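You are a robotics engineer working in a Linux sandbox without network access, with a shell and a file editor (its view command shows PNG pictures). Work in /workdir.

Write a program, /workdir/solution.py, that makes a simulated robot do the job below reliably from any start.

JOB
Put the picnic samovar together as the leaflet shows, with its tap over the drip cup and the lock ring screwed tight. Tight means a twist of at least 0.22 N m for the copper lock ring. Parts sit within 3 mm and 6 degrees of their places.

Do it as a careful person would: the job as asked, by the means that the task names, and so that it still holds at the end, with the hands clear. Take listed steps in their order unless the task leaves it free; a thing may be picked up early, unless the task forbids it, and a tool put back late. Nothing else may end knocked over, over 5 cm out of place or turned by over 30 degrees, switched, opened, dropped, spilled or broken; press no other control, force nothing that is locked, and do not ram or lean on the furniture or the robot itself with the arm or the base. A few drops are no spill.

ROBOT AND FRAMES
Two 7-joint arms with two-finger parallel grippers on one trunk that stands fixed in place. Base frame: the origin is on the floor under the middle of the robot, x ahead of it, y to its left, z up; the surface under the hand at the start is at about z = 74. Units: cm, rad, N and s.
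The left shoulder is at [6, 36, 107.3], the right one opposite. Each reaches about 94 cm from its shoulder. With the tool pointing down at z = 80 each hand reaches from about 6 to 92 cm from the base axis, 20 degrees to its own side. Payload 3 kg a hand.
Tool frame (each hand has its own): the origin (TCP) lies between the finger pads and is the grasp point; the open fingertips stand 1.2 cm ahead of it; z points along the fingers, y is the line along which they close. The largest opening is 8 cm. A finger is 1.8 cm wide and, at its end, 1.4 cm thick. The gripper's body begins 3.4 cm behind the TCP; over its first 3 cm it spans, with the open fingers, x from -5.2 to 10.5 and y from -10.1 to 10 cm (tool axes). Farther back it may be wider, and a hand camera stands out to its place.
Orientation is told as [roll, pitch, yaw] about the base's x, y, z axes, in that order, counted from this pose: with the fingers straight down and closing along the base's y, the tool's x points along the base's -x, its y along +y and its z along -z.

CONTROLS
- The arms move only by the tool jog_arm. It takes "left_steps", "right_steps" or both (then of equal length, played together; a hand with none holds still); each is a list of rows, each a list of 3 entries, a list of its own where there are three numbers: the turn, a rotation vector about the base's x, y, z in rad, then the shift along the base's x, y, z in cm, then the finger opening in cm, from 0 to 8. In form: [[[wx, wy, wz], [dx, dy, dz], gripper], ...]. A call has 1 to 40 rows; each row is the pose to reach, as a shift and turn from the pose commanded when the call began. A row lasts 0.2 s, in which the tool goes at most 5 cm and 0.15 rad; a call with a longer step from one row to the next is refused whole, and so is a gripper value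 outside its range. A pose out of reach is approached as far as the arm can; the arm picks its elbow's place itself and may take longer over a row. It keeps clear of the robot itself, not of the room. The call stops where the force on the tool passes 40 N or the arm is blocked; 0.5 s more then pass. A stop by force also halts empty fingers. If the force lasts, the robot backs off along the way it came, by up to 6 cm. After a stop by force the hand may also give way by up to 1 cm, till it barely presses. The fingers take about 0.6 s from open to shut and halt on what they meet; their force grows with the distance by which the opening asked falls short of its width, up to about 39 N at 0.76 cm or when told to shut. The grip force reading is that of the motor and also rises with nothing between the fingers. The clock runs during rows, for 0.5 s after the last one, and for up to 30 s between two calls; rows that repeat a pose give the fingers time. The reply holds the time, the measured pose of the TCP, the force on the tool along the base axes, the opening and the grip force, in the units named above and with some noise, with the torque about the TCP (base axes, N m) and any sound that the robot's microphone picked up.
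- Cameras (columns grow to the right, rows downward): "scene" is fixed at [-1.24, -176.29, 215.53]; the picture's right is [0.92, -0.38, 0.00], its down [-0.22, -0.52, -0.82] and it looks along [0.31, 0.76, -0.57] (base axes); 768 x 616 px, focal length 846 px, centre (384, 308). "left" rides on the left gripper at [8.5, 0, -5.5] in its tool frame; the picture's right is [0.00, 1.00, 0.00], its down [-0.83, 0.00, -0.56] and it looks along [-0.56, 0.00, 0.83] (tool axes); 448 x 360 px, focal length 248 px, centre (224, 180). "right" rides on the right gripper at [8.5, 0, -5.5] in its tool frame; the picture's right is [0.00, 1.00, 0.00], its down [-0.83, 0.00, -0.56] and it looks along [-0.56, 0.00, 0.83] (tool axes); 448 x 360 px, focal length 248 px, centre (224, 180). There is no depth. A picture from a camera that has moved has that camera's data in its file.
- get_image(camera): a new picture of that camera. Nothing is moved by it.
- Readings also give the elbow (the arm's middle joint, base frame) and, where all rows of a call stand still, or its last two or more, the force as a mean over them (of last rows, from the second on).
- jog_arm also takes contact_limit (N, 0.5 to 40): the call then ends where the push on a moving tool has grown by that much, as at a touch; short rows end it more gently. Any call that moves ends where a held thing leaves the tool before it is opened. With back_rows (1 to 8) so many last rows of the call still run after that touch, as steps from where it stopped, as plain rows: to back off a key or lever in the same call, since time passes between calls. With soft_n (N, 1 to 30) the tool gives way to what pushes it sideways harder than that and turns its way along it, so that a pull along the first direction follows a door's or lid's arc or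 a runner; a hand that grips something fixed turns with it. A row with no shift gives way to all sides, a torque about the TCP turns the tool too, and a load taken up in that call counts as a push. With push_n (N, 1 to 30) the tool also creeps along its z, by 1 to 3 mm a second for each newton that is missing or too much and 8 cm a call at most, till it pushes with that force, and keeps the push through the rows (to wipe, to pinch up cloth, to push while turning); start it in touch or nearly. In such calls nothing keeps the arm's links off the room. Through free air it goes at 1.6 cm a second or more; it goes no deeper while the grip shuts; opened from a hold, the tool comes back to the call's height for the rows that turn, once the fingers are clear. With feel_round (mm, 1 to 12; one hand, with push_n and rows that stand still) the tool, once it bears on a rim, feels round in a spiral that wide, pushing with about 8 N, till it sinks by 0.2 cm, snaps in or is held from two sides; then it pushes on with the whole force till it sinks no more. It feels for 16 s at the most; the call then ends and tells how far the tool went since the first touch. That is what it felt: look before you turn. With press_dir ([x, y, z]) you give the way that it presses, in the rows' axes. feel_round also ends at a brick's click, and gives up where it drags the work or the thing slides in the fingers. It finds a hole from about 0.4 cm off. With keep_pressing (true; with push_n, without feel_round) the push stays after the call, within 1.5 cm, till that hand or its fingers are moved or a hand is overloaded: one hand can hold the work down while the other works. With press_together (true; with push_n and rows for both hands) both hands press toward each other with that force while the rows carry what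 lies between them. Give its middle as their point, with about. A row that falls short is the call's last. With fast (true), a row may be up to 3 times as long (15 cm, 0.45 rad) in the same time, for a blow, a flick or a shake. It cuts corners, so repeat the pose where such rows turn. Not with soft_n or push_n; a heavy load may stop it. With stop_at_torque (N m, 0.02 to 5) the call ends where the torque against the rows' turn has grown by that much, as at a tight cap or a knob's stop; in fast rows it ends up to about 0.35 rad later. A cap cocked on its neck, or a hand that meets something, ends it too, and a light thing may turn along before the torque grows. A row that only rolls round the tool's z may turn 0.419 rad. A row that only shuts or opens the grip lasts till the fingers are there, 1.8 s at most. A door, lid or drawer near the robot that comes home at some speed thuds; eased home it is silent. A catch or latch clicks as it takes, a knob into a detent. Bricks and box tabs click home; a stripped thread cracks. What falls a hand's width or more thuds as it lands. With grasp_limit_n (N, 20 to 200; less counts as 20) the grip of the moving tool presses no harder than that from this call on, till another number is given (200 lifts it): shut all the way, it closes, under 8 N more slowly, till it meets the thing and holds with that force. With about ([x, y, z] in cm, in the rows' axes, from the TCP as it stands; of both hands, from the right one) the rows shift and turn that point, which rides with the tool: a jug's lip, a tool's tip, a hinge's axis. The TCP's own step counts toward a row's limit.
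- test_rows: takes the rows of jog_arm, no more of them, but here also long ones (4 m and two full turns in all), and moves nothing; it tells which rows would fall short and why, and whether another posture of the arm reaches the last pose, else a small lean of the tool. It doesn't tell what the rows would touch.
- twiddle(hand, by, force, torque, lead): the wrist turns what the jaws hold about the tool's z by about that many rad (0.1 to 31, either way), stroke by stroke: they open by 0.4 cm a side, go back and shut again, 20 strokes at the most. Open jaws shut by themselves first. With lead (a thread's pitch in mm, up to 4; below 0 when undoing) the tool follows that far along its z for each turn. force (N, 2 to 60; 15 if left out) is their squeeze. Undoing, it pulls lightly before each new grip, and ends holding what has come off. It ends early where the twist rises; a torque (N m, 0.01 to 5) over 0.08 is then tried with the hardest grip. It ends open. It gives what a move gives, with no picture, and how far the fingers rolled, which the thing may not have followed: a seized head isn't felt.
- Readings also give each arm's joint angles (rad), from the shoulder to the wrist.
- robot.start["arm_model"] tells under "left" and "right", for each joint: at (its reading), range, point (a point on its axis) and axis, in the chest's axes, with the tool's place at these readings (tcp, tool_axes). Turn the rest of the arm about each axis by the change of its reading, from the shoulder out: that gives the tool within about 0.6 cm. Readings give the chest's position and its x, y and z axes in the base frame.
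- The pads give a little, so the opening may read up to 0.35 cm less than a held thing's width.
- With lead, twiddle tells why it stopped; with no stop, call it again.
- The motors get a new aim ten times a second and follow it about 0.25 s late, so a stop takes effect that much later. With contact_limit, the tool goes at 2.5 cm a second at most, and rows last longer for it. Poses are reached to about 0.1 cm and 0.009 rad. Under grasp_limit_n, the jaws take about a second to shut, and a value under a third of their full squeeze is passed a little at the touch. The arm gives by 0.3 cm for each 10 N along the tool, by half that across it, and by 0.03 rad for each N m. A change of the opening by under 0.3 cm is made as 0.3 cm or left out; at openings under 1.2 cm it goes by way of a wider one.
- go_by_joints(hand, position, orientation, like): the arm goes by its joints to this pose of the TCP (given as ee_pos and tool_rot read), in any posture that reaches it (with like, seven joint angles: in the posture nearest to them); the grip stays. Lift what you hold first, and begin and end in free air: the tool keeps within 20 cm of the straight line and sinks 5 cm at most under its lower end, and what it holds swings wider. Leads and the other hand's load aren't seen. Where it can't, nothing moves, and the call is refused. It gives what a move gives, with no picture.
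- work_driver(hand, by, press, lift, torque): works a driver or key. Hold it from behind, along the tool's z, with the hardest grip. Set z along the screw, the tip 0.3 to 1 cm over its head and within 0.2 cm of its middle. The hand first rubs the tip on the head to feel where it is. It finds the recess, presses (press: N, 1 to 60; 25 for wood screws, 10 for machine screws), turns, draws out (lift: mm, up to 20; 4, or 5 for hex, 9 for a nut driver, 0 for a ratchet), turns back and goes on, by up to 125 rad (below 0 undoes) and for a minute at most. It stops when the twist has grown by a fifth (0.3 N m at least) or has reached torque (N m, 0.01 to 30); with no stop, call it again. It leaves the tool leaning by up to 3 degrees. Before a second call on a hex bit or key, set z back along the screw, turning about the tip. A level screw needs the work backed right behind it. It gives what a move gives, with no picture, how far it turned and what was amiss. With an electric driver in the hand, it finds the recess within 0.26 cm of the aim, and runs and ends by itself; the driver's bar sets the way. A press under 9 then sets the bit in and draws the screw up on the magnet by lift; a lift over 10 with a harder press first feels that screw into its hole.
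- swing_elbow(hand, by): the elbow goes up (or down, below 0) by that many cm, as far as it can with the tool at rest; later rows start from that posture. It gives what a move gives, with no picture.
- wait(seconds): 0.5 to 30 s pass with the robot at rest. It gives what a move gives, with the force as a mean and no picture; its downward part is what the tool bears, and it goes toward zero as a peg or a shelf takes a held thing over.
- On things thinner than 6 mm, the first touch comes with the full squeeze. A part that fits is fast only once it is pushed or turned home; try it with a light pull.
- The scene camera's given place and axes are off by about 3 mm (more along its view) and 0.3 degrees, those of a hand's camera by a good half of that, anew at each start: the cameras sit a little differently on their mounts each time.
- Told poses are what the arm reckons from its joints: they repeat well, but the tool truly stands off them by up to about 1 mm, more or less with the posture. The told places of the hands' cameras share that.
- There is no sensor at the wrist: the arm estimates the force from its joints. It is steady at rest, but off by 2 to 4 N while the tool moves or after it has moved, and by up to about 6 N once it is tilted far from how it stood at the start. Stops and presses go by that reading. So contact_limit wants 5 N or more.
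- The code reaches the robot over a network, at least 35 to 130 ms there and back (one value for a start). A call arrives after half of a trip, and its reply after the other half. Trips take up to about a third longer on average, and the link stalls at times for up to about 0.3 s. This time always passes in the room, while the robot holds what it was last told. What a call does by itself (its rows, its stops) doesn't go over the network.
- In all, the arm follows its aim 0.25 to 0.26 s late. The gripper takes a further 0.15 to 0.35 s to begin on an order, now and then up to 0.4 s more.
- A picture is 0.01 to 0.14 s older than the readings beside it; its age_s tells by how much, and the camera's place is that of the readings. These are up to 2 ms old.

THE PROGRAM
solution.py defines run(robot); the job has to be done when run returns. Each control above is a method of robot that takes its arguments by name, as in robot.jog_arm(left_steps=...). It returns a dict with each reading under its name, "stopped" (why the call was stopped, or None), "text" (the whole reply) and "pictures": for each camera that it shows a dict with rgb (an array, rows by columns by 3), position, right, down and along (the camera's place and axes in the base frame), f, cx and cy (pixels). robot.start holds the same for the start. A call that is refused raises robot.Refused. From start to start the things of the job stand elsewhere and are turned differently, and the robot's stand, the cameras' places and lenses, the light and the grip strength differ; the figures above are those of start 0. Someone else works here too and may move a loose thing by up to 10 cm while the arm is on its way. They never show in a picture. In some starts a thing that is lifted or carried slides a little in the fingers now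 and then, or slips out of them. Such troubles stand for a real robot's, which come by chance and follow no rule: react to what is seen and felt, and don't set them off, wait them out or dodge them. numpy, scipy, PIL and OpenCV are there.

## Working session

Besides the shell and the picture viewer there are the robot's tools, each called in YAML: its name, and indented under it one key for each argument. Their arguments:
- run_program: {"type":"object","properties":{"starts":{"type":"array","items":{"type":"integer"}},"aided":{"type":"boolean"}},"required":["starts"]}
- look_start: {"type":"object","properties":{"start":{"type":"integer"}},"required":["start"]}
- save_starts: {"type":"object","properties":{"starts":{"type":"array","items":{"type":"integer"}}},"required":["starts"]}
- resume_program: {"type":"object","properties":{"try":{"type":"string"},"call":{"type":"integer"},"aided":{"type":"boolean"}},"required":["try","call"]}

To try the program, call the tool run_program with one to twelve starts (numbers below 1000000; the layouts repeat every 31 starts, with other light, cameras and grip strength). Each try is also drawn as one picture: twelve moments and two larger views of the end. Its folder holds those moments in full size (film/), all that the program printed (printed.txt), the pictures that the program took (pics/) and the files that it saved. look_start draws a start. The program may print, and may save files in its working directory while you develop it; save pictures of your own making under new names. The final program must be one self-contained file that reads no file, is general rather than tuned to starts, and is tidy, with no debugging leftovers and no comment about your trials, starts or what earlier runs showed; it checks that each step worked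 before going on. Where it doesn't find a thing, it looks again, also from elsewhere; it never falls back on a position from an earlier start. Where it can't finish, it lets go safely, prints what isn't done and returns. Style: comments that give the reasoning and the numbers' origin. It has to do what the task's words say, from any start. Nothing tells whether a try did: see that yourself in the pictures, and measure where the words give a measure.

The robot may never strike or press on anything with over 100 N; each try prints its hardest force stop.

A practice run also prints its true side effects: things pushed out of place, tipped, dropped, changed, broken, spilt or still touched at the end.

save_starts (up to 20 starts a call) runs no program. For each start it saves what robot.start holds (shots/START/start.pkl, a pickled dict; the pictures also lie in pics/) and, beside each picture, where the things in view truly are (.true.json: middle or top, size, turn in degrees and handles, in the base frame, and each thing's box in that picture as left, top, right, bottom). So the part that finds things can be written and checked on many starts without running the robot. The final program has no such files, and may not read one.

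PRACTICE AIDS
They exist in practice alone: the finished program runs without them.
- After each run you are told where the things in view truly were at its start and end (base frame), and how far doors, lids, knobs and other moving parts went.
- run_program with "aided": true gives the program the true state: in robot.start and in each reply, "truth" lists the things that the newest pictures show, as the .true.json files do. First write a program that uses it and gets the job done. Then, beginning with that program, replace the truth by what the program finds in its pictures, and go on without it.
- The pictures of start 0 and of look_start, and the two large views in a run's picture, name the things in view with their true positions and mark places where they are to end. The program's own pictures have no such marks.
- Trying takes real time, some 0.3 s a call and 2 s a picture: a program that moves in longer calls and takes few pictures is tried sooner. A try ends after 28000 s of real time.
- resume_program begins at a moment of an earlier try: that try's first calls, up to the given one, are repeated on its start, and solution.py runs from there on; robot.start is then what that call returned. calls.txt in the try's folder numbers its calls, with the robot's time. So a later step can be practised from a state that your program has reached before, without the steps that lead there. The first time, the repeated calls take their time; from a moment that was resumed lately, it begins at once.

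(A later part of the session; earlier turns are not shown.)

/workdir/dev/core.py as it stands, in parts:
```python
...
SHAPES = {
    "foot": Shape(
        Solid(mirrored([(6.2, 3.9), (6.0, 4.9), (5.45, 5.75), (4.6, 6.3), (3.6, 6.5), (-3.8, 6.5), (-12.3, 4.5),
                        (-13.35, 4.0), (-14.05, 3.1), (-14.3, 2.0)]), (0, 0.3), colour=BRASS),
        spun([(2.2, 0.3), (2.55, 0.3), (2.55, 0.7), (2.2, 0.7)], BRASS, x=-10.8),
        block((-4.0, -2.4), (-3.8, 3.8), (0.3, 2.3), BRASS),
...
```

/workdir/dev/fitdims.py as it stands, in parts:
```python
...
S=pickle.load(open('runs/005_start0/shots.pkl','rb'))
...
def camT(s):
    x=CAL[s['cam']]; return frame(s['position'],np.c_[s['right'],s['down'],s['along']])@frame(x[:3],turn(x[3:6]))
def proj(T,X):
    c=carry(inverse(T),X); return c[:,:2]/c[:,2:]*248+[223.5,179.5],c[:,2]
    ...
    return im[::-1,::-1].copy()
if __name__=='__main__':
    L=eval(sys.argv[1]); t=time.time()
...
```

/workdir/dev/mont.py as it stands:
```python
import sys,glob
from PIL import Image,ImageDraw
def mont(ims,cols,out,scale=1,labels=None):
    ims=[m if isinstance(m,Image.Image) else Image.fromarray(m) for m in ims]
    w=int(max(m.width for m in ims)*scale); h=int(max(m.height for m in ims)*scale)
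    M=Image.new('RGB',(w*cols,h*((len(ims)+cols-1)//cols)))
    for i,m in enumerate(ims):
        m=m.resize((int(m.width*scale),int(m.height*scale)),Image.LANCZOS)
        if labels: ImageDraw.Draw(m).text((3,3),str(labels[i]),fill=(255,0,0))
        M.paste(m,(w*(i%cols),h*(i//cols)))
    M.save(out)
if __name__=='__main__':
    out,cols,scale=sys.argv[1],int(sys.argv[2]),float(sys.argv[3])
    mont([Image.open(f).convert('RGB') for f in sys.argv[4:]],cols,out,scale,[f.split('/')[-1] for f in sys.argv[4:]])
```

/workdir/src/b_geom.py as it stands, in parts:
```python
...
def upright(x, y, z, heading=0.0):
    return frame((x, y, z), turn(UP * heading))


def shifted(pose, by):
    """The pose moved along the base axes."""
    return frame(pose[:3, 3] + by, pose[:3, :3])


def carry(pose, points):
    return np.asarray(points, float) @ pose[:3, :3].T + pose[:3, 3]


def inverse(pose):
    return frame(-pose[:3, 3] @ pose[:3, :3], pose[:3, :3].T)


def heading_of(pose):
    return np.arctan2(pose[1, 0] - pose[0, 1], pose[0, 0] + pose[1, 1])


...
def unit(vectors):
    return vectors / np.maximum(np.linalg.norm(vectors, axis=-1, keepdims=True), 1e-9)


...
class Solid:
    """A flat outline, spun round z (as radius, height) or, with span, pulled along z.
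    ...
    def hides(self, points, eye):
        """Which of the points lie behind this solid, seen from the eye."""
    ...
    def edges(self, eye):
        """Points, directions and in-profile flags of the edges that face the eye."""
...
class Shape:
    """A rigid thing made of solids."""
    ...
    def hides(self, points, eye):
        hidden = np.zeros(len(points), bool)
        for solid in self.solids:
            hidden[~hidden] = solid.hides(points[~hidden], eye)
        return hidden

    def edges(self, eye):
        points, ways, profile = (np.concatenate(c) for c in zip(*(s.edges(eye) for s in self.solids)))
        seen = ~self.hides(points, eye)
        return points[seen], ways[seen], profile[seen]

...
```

View /workdir/dev/a.png

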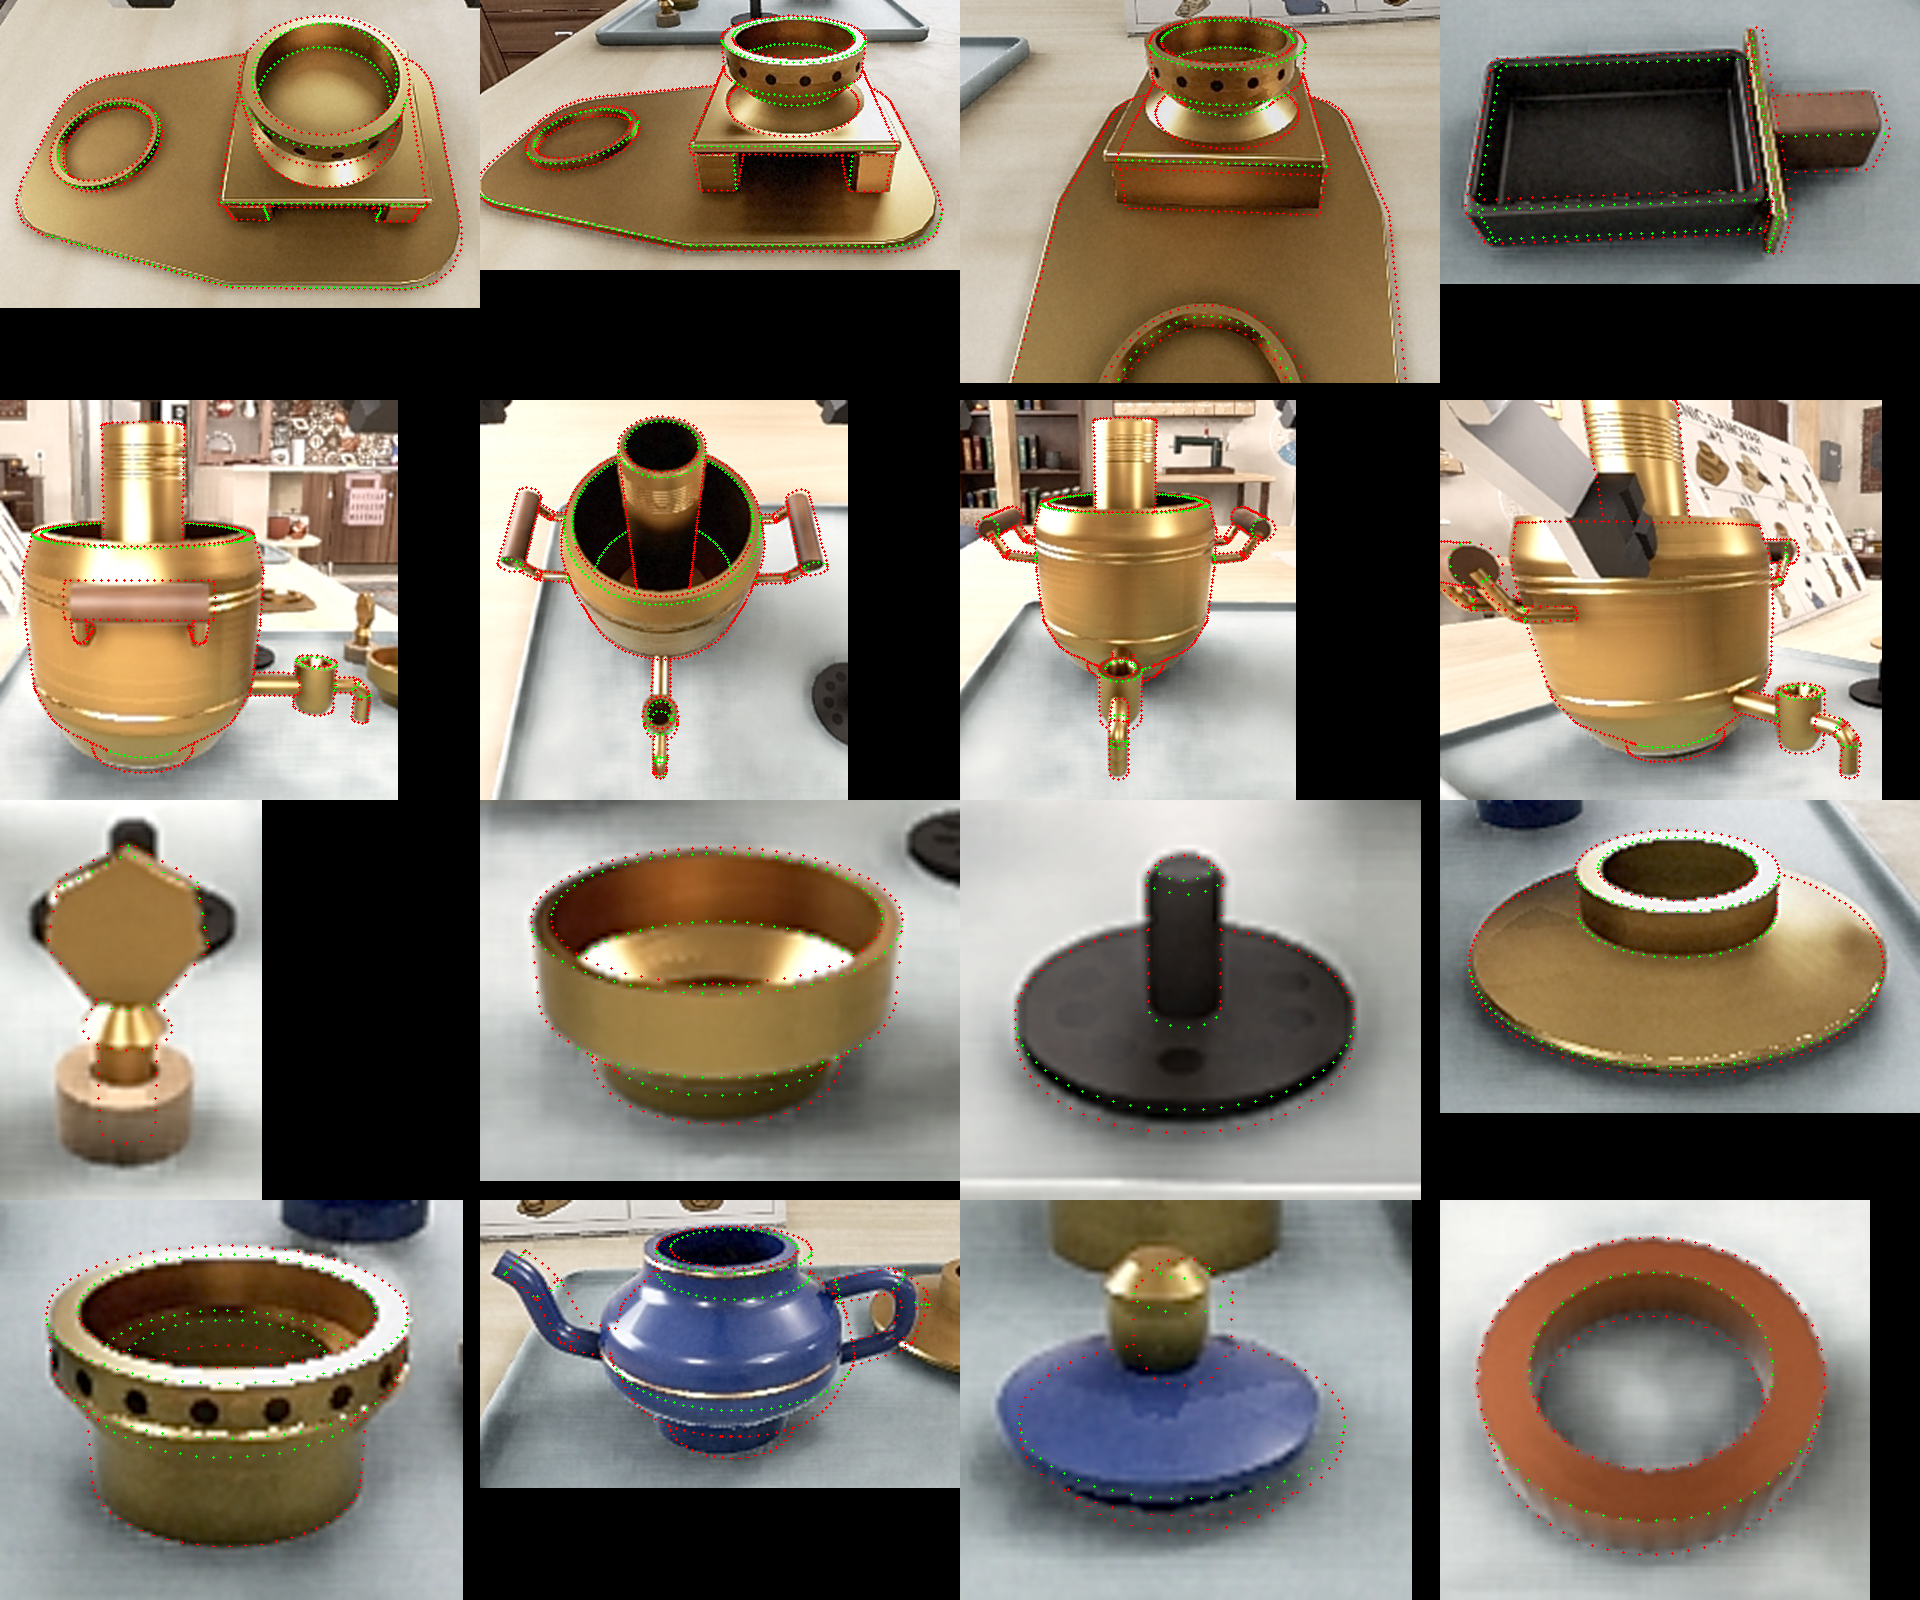

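```bash
cd /workdir; cat > dev/ba.py <<'E'
import sys; sys.path.append('dev')
from fitdims import *
import fitdims as F
import scipy.sparse as sp
def grads(rgb):
    im=cv2.GaussianBlur(rgb.astype(np.float32),(0,0),0.7)
    return cv2.Sobel(im,cv2.CV_32F,1,0,ksize=3)/8,cv2.Sobel(im,cv2.CV_32F,0,1,ksize=3)/8
for s in S: s['g']=grads(s['rgb'])
def match(s,uv,n,reach):
    t=np.arange(-reach-0.5,reach+0.51,0.5,dtype=np.float32); q=(uv[:,None]+t[:,None]*n[:,None]).astype(np.float32)
    gx,gy=(cv2.remap(g,q[...,0],q[...,1],cv2.INTER_CUBIC) for g in s['g'])
    a=np.linalg.norm(gx*n[:,None,:1]+gy*n[:,None,1:],axis=2); b=np.linalg.norm(gy*n[:,None,:1]-gx*n[:,None,1:],axis=2)
    pk=(a[:,1:-1]>=a[:,:-2])&(a[:,1:-1]>a[:,2:])&(a[:,1:-1]>2*b[:,1:-1])
    sc=pk*a[:,1:-1]*np.exp(-0.5*(t[1:-1]/(0.6*reach))**2); k=sc.argmax(1)+1; i=np.arange(len(k))
    l,m,r=a[i,k-1],a[i,k],a[i,k+1]
    off=t[k]+0.25*(l-r)/np.minimum(l-2*m+r,-1e-6)
    w=(sc.max(1)>0)*m**2/(m**2+12**2)
    return np.where(w>0,off,0),w
names=list(POSE)
def run(iters,shape=False,lens=False,views=False):
    idx={}; n=0
    def add(k,m,sig):
        nonlocal n; idx[k]=np.arange(n,n+m); n+=m; prior.extend(np.broadcast_to(sig,m))
    prior=[]
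    for c in CAL:
        if len(CAL[c])==6: CAL[c]=np.r_[CAL[c],0,0]
        add(c,8,[1,1,1,.1,.1,.1]+([.1,.1] if lens else [1e-7]*2))
    for nm in names: add(nm,4,[5,5,1e-4,1])
    for i in range(62): add(i,6,[.03]*3+[.0007]*3 if views else 1e-6)
    for nm in names:
        for j,so in enumerate(SHAPES[nm].solids): add((nm,j),2*len(so.corners)+5,0.1 if shape else 1e-6)
    prior=np.array(prior)
    for reach in iters:
        H=np.diag(1/prior**2); g=np.zeros(n); stat={}
        for i,s in enumerate(S[:62]):
            T=camT(s); x=CAL[s['cam']]
            for nm in names:
                mid=carry(POSE[nm],SHAPES[nm].middle); uvm,dm=proj(T,mid[None])
                if not(5<dm[0]<30 and 30<uvm[0,0]<418 and 20<uvm[0,1]<300): continue
                eye=carry(inverse(POSE[nm]),T[:3,3])
                for j,so in enumerate(SHAPES[nm].solids):
                    p,w,pr=so.edges(eye)
                    if not len(p): continue
                    X=carry(POSE[nm],p); c=carry(inverse(T),X); nrm=c[:,:2]/c[:,2:]; r2=(nrm**2).sum(1,keepdims=True)
                    uv=nrm*248*(1+x[6]+x[7]*r2)+[223.5,179.5]
                    ok=(uv>6).all(1)&(uv<[442,354]).all(1)&~((uv[:,1]>240)&((uv[:,0]<140)|(uv[:,0]>310)))&(c[:,2]>4)
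                    key=(i,nm,j,len(p))
                    ok&=~SHAPES[nm].hides(p,eye)
                    for o in names:
                        if o!=nm and ok.any(): B=inverse(POSE[o]); ok[ok]=~SHAPES[o].hides(carry(B,X[ok]),carry(B,T[:3,3]))
                    if nm=='key': ok&=p[:,2]>1.3
                    if not ok.any(): continue
                    p,w,X,c,uv,nrm,r2=p[ok],w[ok],X[ok],c[ok],uv[ok],nrm[ok],r2[ok]
                    wc=w@POSE[nm][:3,:3].T@T[:3,:3]; d=wc[:,:2]-nrm*wc[:,2:]; ln=np.linalg.norm(d,axis=1); nn=unit(d)[:,::-1]*[1,-1]
                    off,wt=match(s,uv,nn,reach); wt=wt*np.minimum(ln,1)/(1+(off/(0.25*reach))**2)
                    Jc=248*np.c_[nn,-(nn*nrm).sum(1)]/c[:,2:]; Jw=Jc@T[:3,:3].T
                    Jcam=np.c_[-Jc,np.cross(Jc,c)]
                    Jp=np.c_[Jw,np.cross(X-POSE[nm][:3,3],Jw)[:,2]]
                    loc=carry(inverse(so.pose),p); Jl=Jw@POSE[nm][:3,:3]@so.pose[:3,:3]; m=len(so.corners)
                    if so.span is None: rr=np.hypot(loc[:,0],loc[:,1]); ab=np.c_[rr,loc[:,2]]; Jab=np.c_[(Jl[:,:2]*loc[:,:2]).sum(1)/rr,Jl[:,2]]
                    else: ab=loc[:,:2]; Jab=Jl[:,:2]
                    tt=np.clip(((ab[:,None]-so.corners)*so.sides).sum(2)/(so.sides**2).sum(1),0,1); k=np.linalg.norm(so.corners+tt[...,None]*so.sides-ab[:,None],axis=2).argmin(1); a=np.arange(len(k)); tt=tt[a,k]
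                    Js=np.zeros((len(k),m,2)); Js[a,k]+=Jab*(1-tt)[:,None]; Js[a,(k+1)%m]+=Jab*tt[:,None]
                    ex=np.zeros((len(k),5))
                    if so.span is not None:
                        u=(loc[:,2]-so.span[0])/(so.span[1]-so.span[0]); ex[:,0]=Jl[:,2]*(1-u); ex[:,1]=Jl[:,2]*u
                    elif j>0 and nm!='cover':
                        ex[:,2:]=Jw@POSE[nm][:3,:3]
                        if np.allclose(so.pose[:3,:3],np.eye(3)): ex[:,4]=0
                    J=np.c_[Jcam,248*(nn*nrm).sum(1),248*(nn*nrm*r2).sum(1),Jp,Jcam,Js.reshape(len(k),-1),ex]; ii=np.r_[idx[s['cam']],idx[nm],idx[i],idx[nm,j]]
                    W=wt/1.0**2
                    H[np.ix_(ii,ii)]+=J.T@(J*W[:,None]); g[ii]+=J.T@(W*off)
                    stat.setdefault(nm,[]).extend(np.abs(off[wt>0.05]))
        d=np.linalg.solve(H,g); C=np.sqrt(np.diag(np.linalg.inv(H)))
        for c in CAL: CAL[c]=CAL[c]+d[idx[c]]
        for nm in names:
            e=d[idx[nm]]; POSE[nm]=upright(*(POSE[nm][:3,3]+e[:3]),heading_of(POSE[nm])+(e[3] if nm in('foot','tank','key','pot','drawer') else 0))
        if shape:
            for nm in names:
                new=[]
                for j,so in enumerate(SHAPES[nm].solids):
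                    e=d[idx[nm,j]]; co=so.corners+e[:-5].reshape(-1,2)
                    if so.span is None: co[so.corners[:,0]==0,0]=0
                    q=Solid(co,None if so.span is None else tuple(np.array(so.span)+e[-5:-3]),shifted(so.pose,e[-3:]),so.colour); q.sig=C[idx[nm,j]]; q.first=getattr(so,'first',so); new.append(q)
                SHAPES[nm]=Shape(*new)
        print(reach,{k:round(float(np.median(v)),2) for k,v in stat.items()},flush=True)
    if views: print('view shifts rms',np.sqrt((np.array([d[idx[i]] for i in range(62)])**2).mean(0)))
    for c in CAL: print(c,np.round(CAL[c],4).tolist())
    for nm in names: print(nm,POSE[nm][:3,3],round(np.degrees(heading_of(POSE[nm])),2))
def report():
    for nm in names:
        for j,so in enumerate(SHAPES[nm].solids):
            if not np.allclose(so.pose[:3,:3],np.eye(3)) and nm!='key':
                print(nm,j,'rod',so.pose[:3,3],carry(so.pose,[0,0,so.corners[:,1].max()]),so.corners[1:3,0]); continue
            sg=so.sig[:-5].reshape(-1,2).max(1)
            print(nm,j,' '.join(f"({a:.2f},{b:.2f}){'?' if q>0.04 else ''}" for (a,b),q in zip(so.corners,sg)),'' if so.span is None else np.array(so.span),so.pose[:3,3])
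if __name__=='__main__':
    exec(sys.argv[1])
E
time python3 dev/ba.py "
POSE['pot']=shifted(POSE['pot'],[0,0.45,0]); POSE['cover']=shifted(POSE['cover'],[0,0.2,0])
run([5,4,3,2.5]); run([3,3,2.5,2,2],shape=True,views=True);report(); pickle.dump((CAL,POSE),open('dev/fit.pkl','wb'))
L=[(4,'foot'),(5,'foot'),(2,'foot'),(8,'drawer'),(59,'tank'),(56,'tank'),(55,'tank'),(60,'tank'),(44,'key'),(39,'cup'),(51,'grate'),(26,'lid'),(21,'crown'),(29,'pot'),(14,'cover'),(33,'ring')]
mont([overlay(i,n,size=(480,400)) for i,n in L],4,'dev/a.png')
run([2,2],shape=True,views=True,lens=True)"
```

```text
5 {'foot': 1.48, 'drawer': 1.26, 'crown': 1.38, 'cover': 1.77, 'pot': 1.55, 'lid': 1.62, 'cup': 0.8, 'ring': 0.72, 'tank': 1.06, 'grate': 0.6, 'key': 0.71}
4 {'foot': 1.21, 'drawer': 1.07, 'crown': 1.08, 'cover': 1.28, 'pot': 1.29, 'lid': 1.08, 'cup': 0.68, 'ring': 0.52, 'tank': 0.9, 'grate': 0.56, 'key': 0.63}
3 {'foot': 0.97, 'drawer': 0.89, 'crown': 0.82, 'cover': 0.91, 'pot': 0.97, 'lid': 0.86, 'cup': 0.61, 'ring': 0.47, 'tank': 0.76, 'grate': 0.5, 'key': 0.59}
2.5 {'foot': 0.82, 'drawer': 0.77, 'crown': 0.75, 'cover': 0.78, 'pot': 0.84, 'lid': 0.8, 'cup': 0.57, 'ring': 0.45, 'tank': 0.69, 'grate': 0.45, 'key': 0.58}
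left [-0.0365, 0.0552, 0.2029, 0.002, 0.003, 0.0009, 0.0, 0.0]
right [-0.0099, -0.0635, 0.3465, -0.0038, -0.0033, -0.0008, -0.0, -0.0]
foot [76.249 -0.197 74.   ] -2.81
drawer [ 63.442 -32.811  74.6  ] 2.96
tank [80.788 32.209 74.6  ] -1.11
grate [73.56  19.846 74.6  ] -1.0
lid [ 82.388 -40.43   74.6  ] 3.0
key [64.544 20.03  74.6  ] -0.38
cup [64.151 27.033 74.6  ] -1.0
crown [ 72.483 -42.982  74.6  ] 3.0
cover [ 63.99  -42.914  74.6  ] 3.0
pot [ 76.172 -28.594  74.6  ] 2.92
ring [64.026 35.534 74.6  ] -1.0
3 {'foot': 0.89, 'drawer': 0.88, 'crown': 0.82, 'cover': 0.77, 'pot': 0.97, 'lid': 0.85, 'cup': 0.6, 'ring': 0.46, 'tank': 0.74, 'grate': 0.47, 'key': 0.59}
3 {'foot': 0.7, 'drawer': 0.71, 'crown': 0.78, 'cover': 0.64, 'pot': 0.87, 'lid': 0.76, 'cup': 0.41, 'ring': 0.37, 'tank': 0.55, 'grate': 0.33, 'key': 0.5}
2.5 {'foot': 0.57, 'drawer': 0.6, 'crown': 0.71, 'cover': 0.56, 'pot': 0.77, 'lid': 0.73, 'cup': 0.37, 'ring': 0.36, 'tank': 0.44, 'grate': 0.34, 'key': 0.46}
2 {'foot': 0.51, 'drawer': 0.53, 'crown': 0.66, 'cover': 0.51, 'pot': 0.68, 'lid': 0.7, 'cup': 0.36, 'ring': 0.36, 'tank': 0.37, 'grate': 0.35, 'key': 0.43}
2 {'foot': 0.5, 'drawer': 0.5, 'crown': 0.65, 'cover': 0.5, 'pot': 0.64, 'lid': 0.68, 'cup': 0.36, 'ring': 0.36, 'tank': 0.36, 'grate': 0.35, 'key': 0.44}
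view shifts rms [0.016 0.013 0.01  0.    0.    0.   ]
left [0.0012, 0.0774, 0.2017, 0.001, 0.0018, 0.0011, 0.0, 0.0]
right [-0.0317, 0.0108, 0.2954, -0.0003, -0.0025, -0.0019, -0.0, 0.0]
foot [76.254 -0.167 74.   ] -2.62
drawer [ 63.439 -32.864  74.6  ] 3.05
tank [80.792 32.219 74.6  ] -1.09
grate [73.539 19.872 74.6  ] -1.0
lid [ 82.391 -40.374  74.6  ] 3.0
key [64.54  20.055 74.6  ] -0.89
cup [64.179 27.051 74.6  ] -1.0
crown [ 72.502 -42.947  74.6  ] 3.0
cover [ 63.991 -42.953  74.6  ] 3.0
pot [ 76.185 -28.682  74.6  ] 3.24
ring [64.047 35.546 74.6  ] -1.0
foot 0 (6.20,3.91)? (5.88,4.83)? (5.29,5.59)? (4.53,6.17)? (3.62,6.41)? (-3.85,6.42)? (-12.31,4.45)? (-13.31,3.96)? (-14.05,3.10)? (-14.34,2.03)? (-14.35,-2.02)? (-14.08,-3.08)? (-13.32,-4.02)? (-12.36,-4.51)? (-3.99,-6.51)? (3.55,-6.51)? (4.63,-6.24)? (5.41,-5.70)? (5.86,-4.90)? (6.19,-3.86)? [0.029 0.279] [0. 0. 0.]
foot 1 (2.30,0.17) (2.42,0.26) (2.47,0.76) (2.24,0.82)  [-10.884  -0.009   0.   ]
foot 2 (-3.92,-3.93) (-2.31,-3.71)? (-2.44,3.80)? (-3.85,4.01)? [0.218 2.332] [0. 0. 0.]
foot 3 (2.46,-3.73)? (4.10,-3.88)? (4.00,3.80)? (2.41,3.80)? [0.213 2.354] [0. 0. 0.]
foot 4 (-4.03,-3.93) (4.31,-3.90) (4.17,4.01)? (-4.03,4.14) [2.55 2.77] [0. 0. 0.]
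foot 5 (0.00,2.70)? (3.39,2.97) (2.35,3.63)? (3.09,4.61)? (3.20,5.99) (2.74,5.99) (2.77,4.52) (0.00,4.60)?  [0.092 0.022 0.   ]
drawer 0 (-2.11,-0.07)? (-2.03,-0.01)? (-1.95,6.52)? (-2.07,6.62)? [-0.06   1.741] [0. 0. 0.]
drawer 1 (2.00,-0.07)? (2.19,-0.02)? (2.16,6.48)? (2.00,6.65)? [0.065 1.762] [0. 0. 0.]
drawer 2 (-2.18,6.45)? (2.17,6.46)? (2.06,6.62)? (-2.13,6.57)? [0.058 1.664] [0. 0. 0.]
drawer 3 (-2.11,-0.17)? (2.11,-0.20)? (2.12,6.56)? (-2.16,6.58)? [-0.03  -0.025] [0. 0. 0.]
drawer 4 (-2.70,-0.22) (2.65,-0.20) (2.68,0.02) (-2.70,-0.01) [-0.014  1.963] [0. 0. 0.]
drawer 5 (-0.56,-2.80) (0.57,-2.80) (0.55,-0.20)? (-0.56,-0.25)? [0.162 1.925] [0. 0. 0.]
tank 0 (0.00,-0.00)? (2.55,0.07)? (2.75,0.47)? (4.70,2.54)? (5.32,3.58)? (5.43,7.04)? (5.61,9.61)? (5.04,11.21) (4.60,11.20) (4.72,3.89)? (1.90,2.97)? (1.89,15.80) (1.54,15.81) (1.55,3.00)? (0.00,3.00)?  [0. 0. 0.]
tank 1 (0.00,2.20)? (0.84,2.24) (0.98,4.61) (0.65,4.63) (0.73,2.51)? (0.00,2.60)?  [-8.506  0.006  0.   ]
tank 2 rod [-5.026 -0.034  3.386] [-7.729 -0.034  3.386] [0.451 0.502]
tank 3 rod [-9.431 -0.002  3.375] [-10.431  -0.002   3.375] [0.347 0.36 ]
tank 4 rod [-10.463   0.007   3.466] [-10.977   0.007   2.952] [0.372 0.379]
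tank 5 rod [-11.002   0.008   2.963] [-11.002   0.008   1.563] [0.363 0.362]
tank 6 rod [-2.393 -7.8    9.624] [ 2.298 -7.8    9.624] [0.621 0.63 ]
tank 7 rod [-2.404  7.811  9.614] [2.338 7.811 9.614] [0.63  0.637]
tank 8 rod [-2.071 -5.202  7.895] [-2.071 -6.978  8.104] [0.195 0.233]
tank 9 rod [-2.006 -7.014  8.12 ] [-2.006 -7.89   9.433] [0.239 0.251]
tank 10 rod [ 1.978 -5.215  7.847] [ 1.978 -6.918  8.047] [0.255 0.259]
tank 11 rod [ 1.99  -7.001  7.982] [ 1.99  -7.801  9.182] [0.172 0.143]
tank 12 rod [-2.005  5.234  7.824] [-2.005  6.999  8.031] [0.262 0.224]
tank 13 rod [-1.97   6.994  8.097] [-1.97   7.826  9.344] [0.241 0.19 ]
tank 14 rod [1.998 5.218 7.833] [1.998 6.918 8.033] [0.278 0.23 ]
tank 15 rod [2.014 6.911 7.998] [2.014 7.711 9.198] [0.204 0.223]
grate 0 (0.00,0.00)? (2.60,0.14) (2.65,0.44) (0.60,0.51) (0.54,2.72) (0.45,2.75)? (0.00,2.80)?  [0. 0. 0.]
lid 0 (1.89,-0.07)? (4.52,0.17)? (4.60,0.40)? (5.09,0.52) (5.23,0.77) (2.49,1.50) (2.50,2.61) (1.96,2.61)  [0. 0. 0.]
key 0 (0.00,0.00)? (0.57,0.00)? (0.48,2.00)? (0.74,2.09) (0.40,2.63) (0.00,2.60)?  [0. 0. 0.]
key 1 (0.51,2.59)? (1.27,3.60) (1.11,4.59) (-0.00,5.20) (-1.11,4.58) (-1.27,3.61) (-0.49,2.55)? [-0.234  0.248] [0. 0. 0.]
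cup 0 (0.00,0.00)? (1.91,-0.00) (1.99,0.72)? (2.77,1.28) (2.85,2.61) (2.57,2.63) (2.50,1.34) (1.79,0.61) (0.00,0.45)?  [0. 0. 0.]
crown 0 (2.12,-0.00)? (2.33,-0.03) (2.41,1.90)? (2.89,2.30) (2.90,3.11) (2.44,3.13) (2.14,2.11) (1.73,2.21) (1.85,1.41)? (1.95,1.60)?  [0. 0. 0.]
cover 0 (0.00,-0.00)? (1.62,0.06)? (1.70,0.60)? (2.15,0.55) (2.25,0.88) (0.45,1.50)? (0.00,1.50)?  [0. 0. 0.]
cover 1 (0.00,1.50)? (0.57,1.51)? (0.66,1.81)? (0.69,2.67) (0.40,3.02) (0.00,3.00)?  [0. 0. 0.]
pot 0 (0.00,0.00)? (2.10,0.03) (2.04,1.01)? (3.38,1.93) (3.72,3.03) (3.48,3.98) (2.17,5.09) (2.23,5.86) (1.82,5.91) (1.83,2.01)? (0.00,2.00)?  [0. 0. 0.]
pot 1 rod [0.027 3.594 2.634] [0.027 4.894 3.034] [0.414 0.41 ]
pot 2 rod [0.031 4.978 3.16 ] [0.031 5.59  4.691] [0.426 0.406]
pot 3 rod [-0.004  5.423  4.723] [-0.004  6.254  5.554] [0.414 0.407]
pot 4 rod [-0.029 -3.088  4.433] [-0.029 -4.794  4.784] [0.276 0.34 ]
pot 5 rod [-0.01  -4.796  4.846] [-0.01  -5.596  4.196] [0.356 0.381]
pot 6 rod [-0.011 -5.748  4.133] [-0.011 -5.433  2.768] [0.338 0.305]
pot 7 rod [ 0.028 -5.303  2.725] [ 0.028 -3.523  2.097] [0.312 0.317]
ring 0 (1.97,0.10) (2.67,0.02) (2.77,1.21) (1.93,1.22)  [0. 0. 0.]
2 {'foot': 0.48, 'drawer': 0.5, 'crown': 0.64, 'cover': 0.5, 'pot': 0.62, 'lid': 0.66, 'cup': 0.36, 'ring': 0.35, 'tank': 0.36, 'grate': 0.35, 'key': 0.44}
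2 {'foot': 0.48, 'drawer': 0.51, 'crown': 0.63, 'cover': 0.49, 'pot': 0.6, 'lid': 0.66, 'cup': 0.36, 'ring': 0.36, 'tank': 0.36, 'grate': 0.34, 'key': 0.44}
view shifts rms [0.016 0.013 0.01  0.    0.    0.   ]
left [-0.0002, 0.0821, 0.2035, 0.0012, 0.0018, 0.001, -0.0004, 0.0004]
right [-0.0309, 0.0244, 0.2948, 0.0004, -0.0025, -0.0017, -0.001, 0.0008]
foot [76.252 -0.158 74.   ] -2.58
drawer [ 63.437 -32.87   74.6  ] 3.08
tank [80.793 32.218 74.6  ] -1.07
grate [73.539 19.87  74.6  ] -1.0
lid [ 82.393 -40.378  74.6  ] 3.0
key [64.54  20.053 74.6  ] -0.85
cup [64.179 27.049 74.6  ] -1.0
crown [ 72.503 -42.946  74.6  ] 3.0
cover [ 63.989 -42.951  74.6  ] 3.0
pot [ 76.189 -28.692  74.6  ] 3.28
ring [64.047 35.545 74.6  ] -1.0
real	0m20.889s
user	0m28.546s
sys	0m0.368s
```

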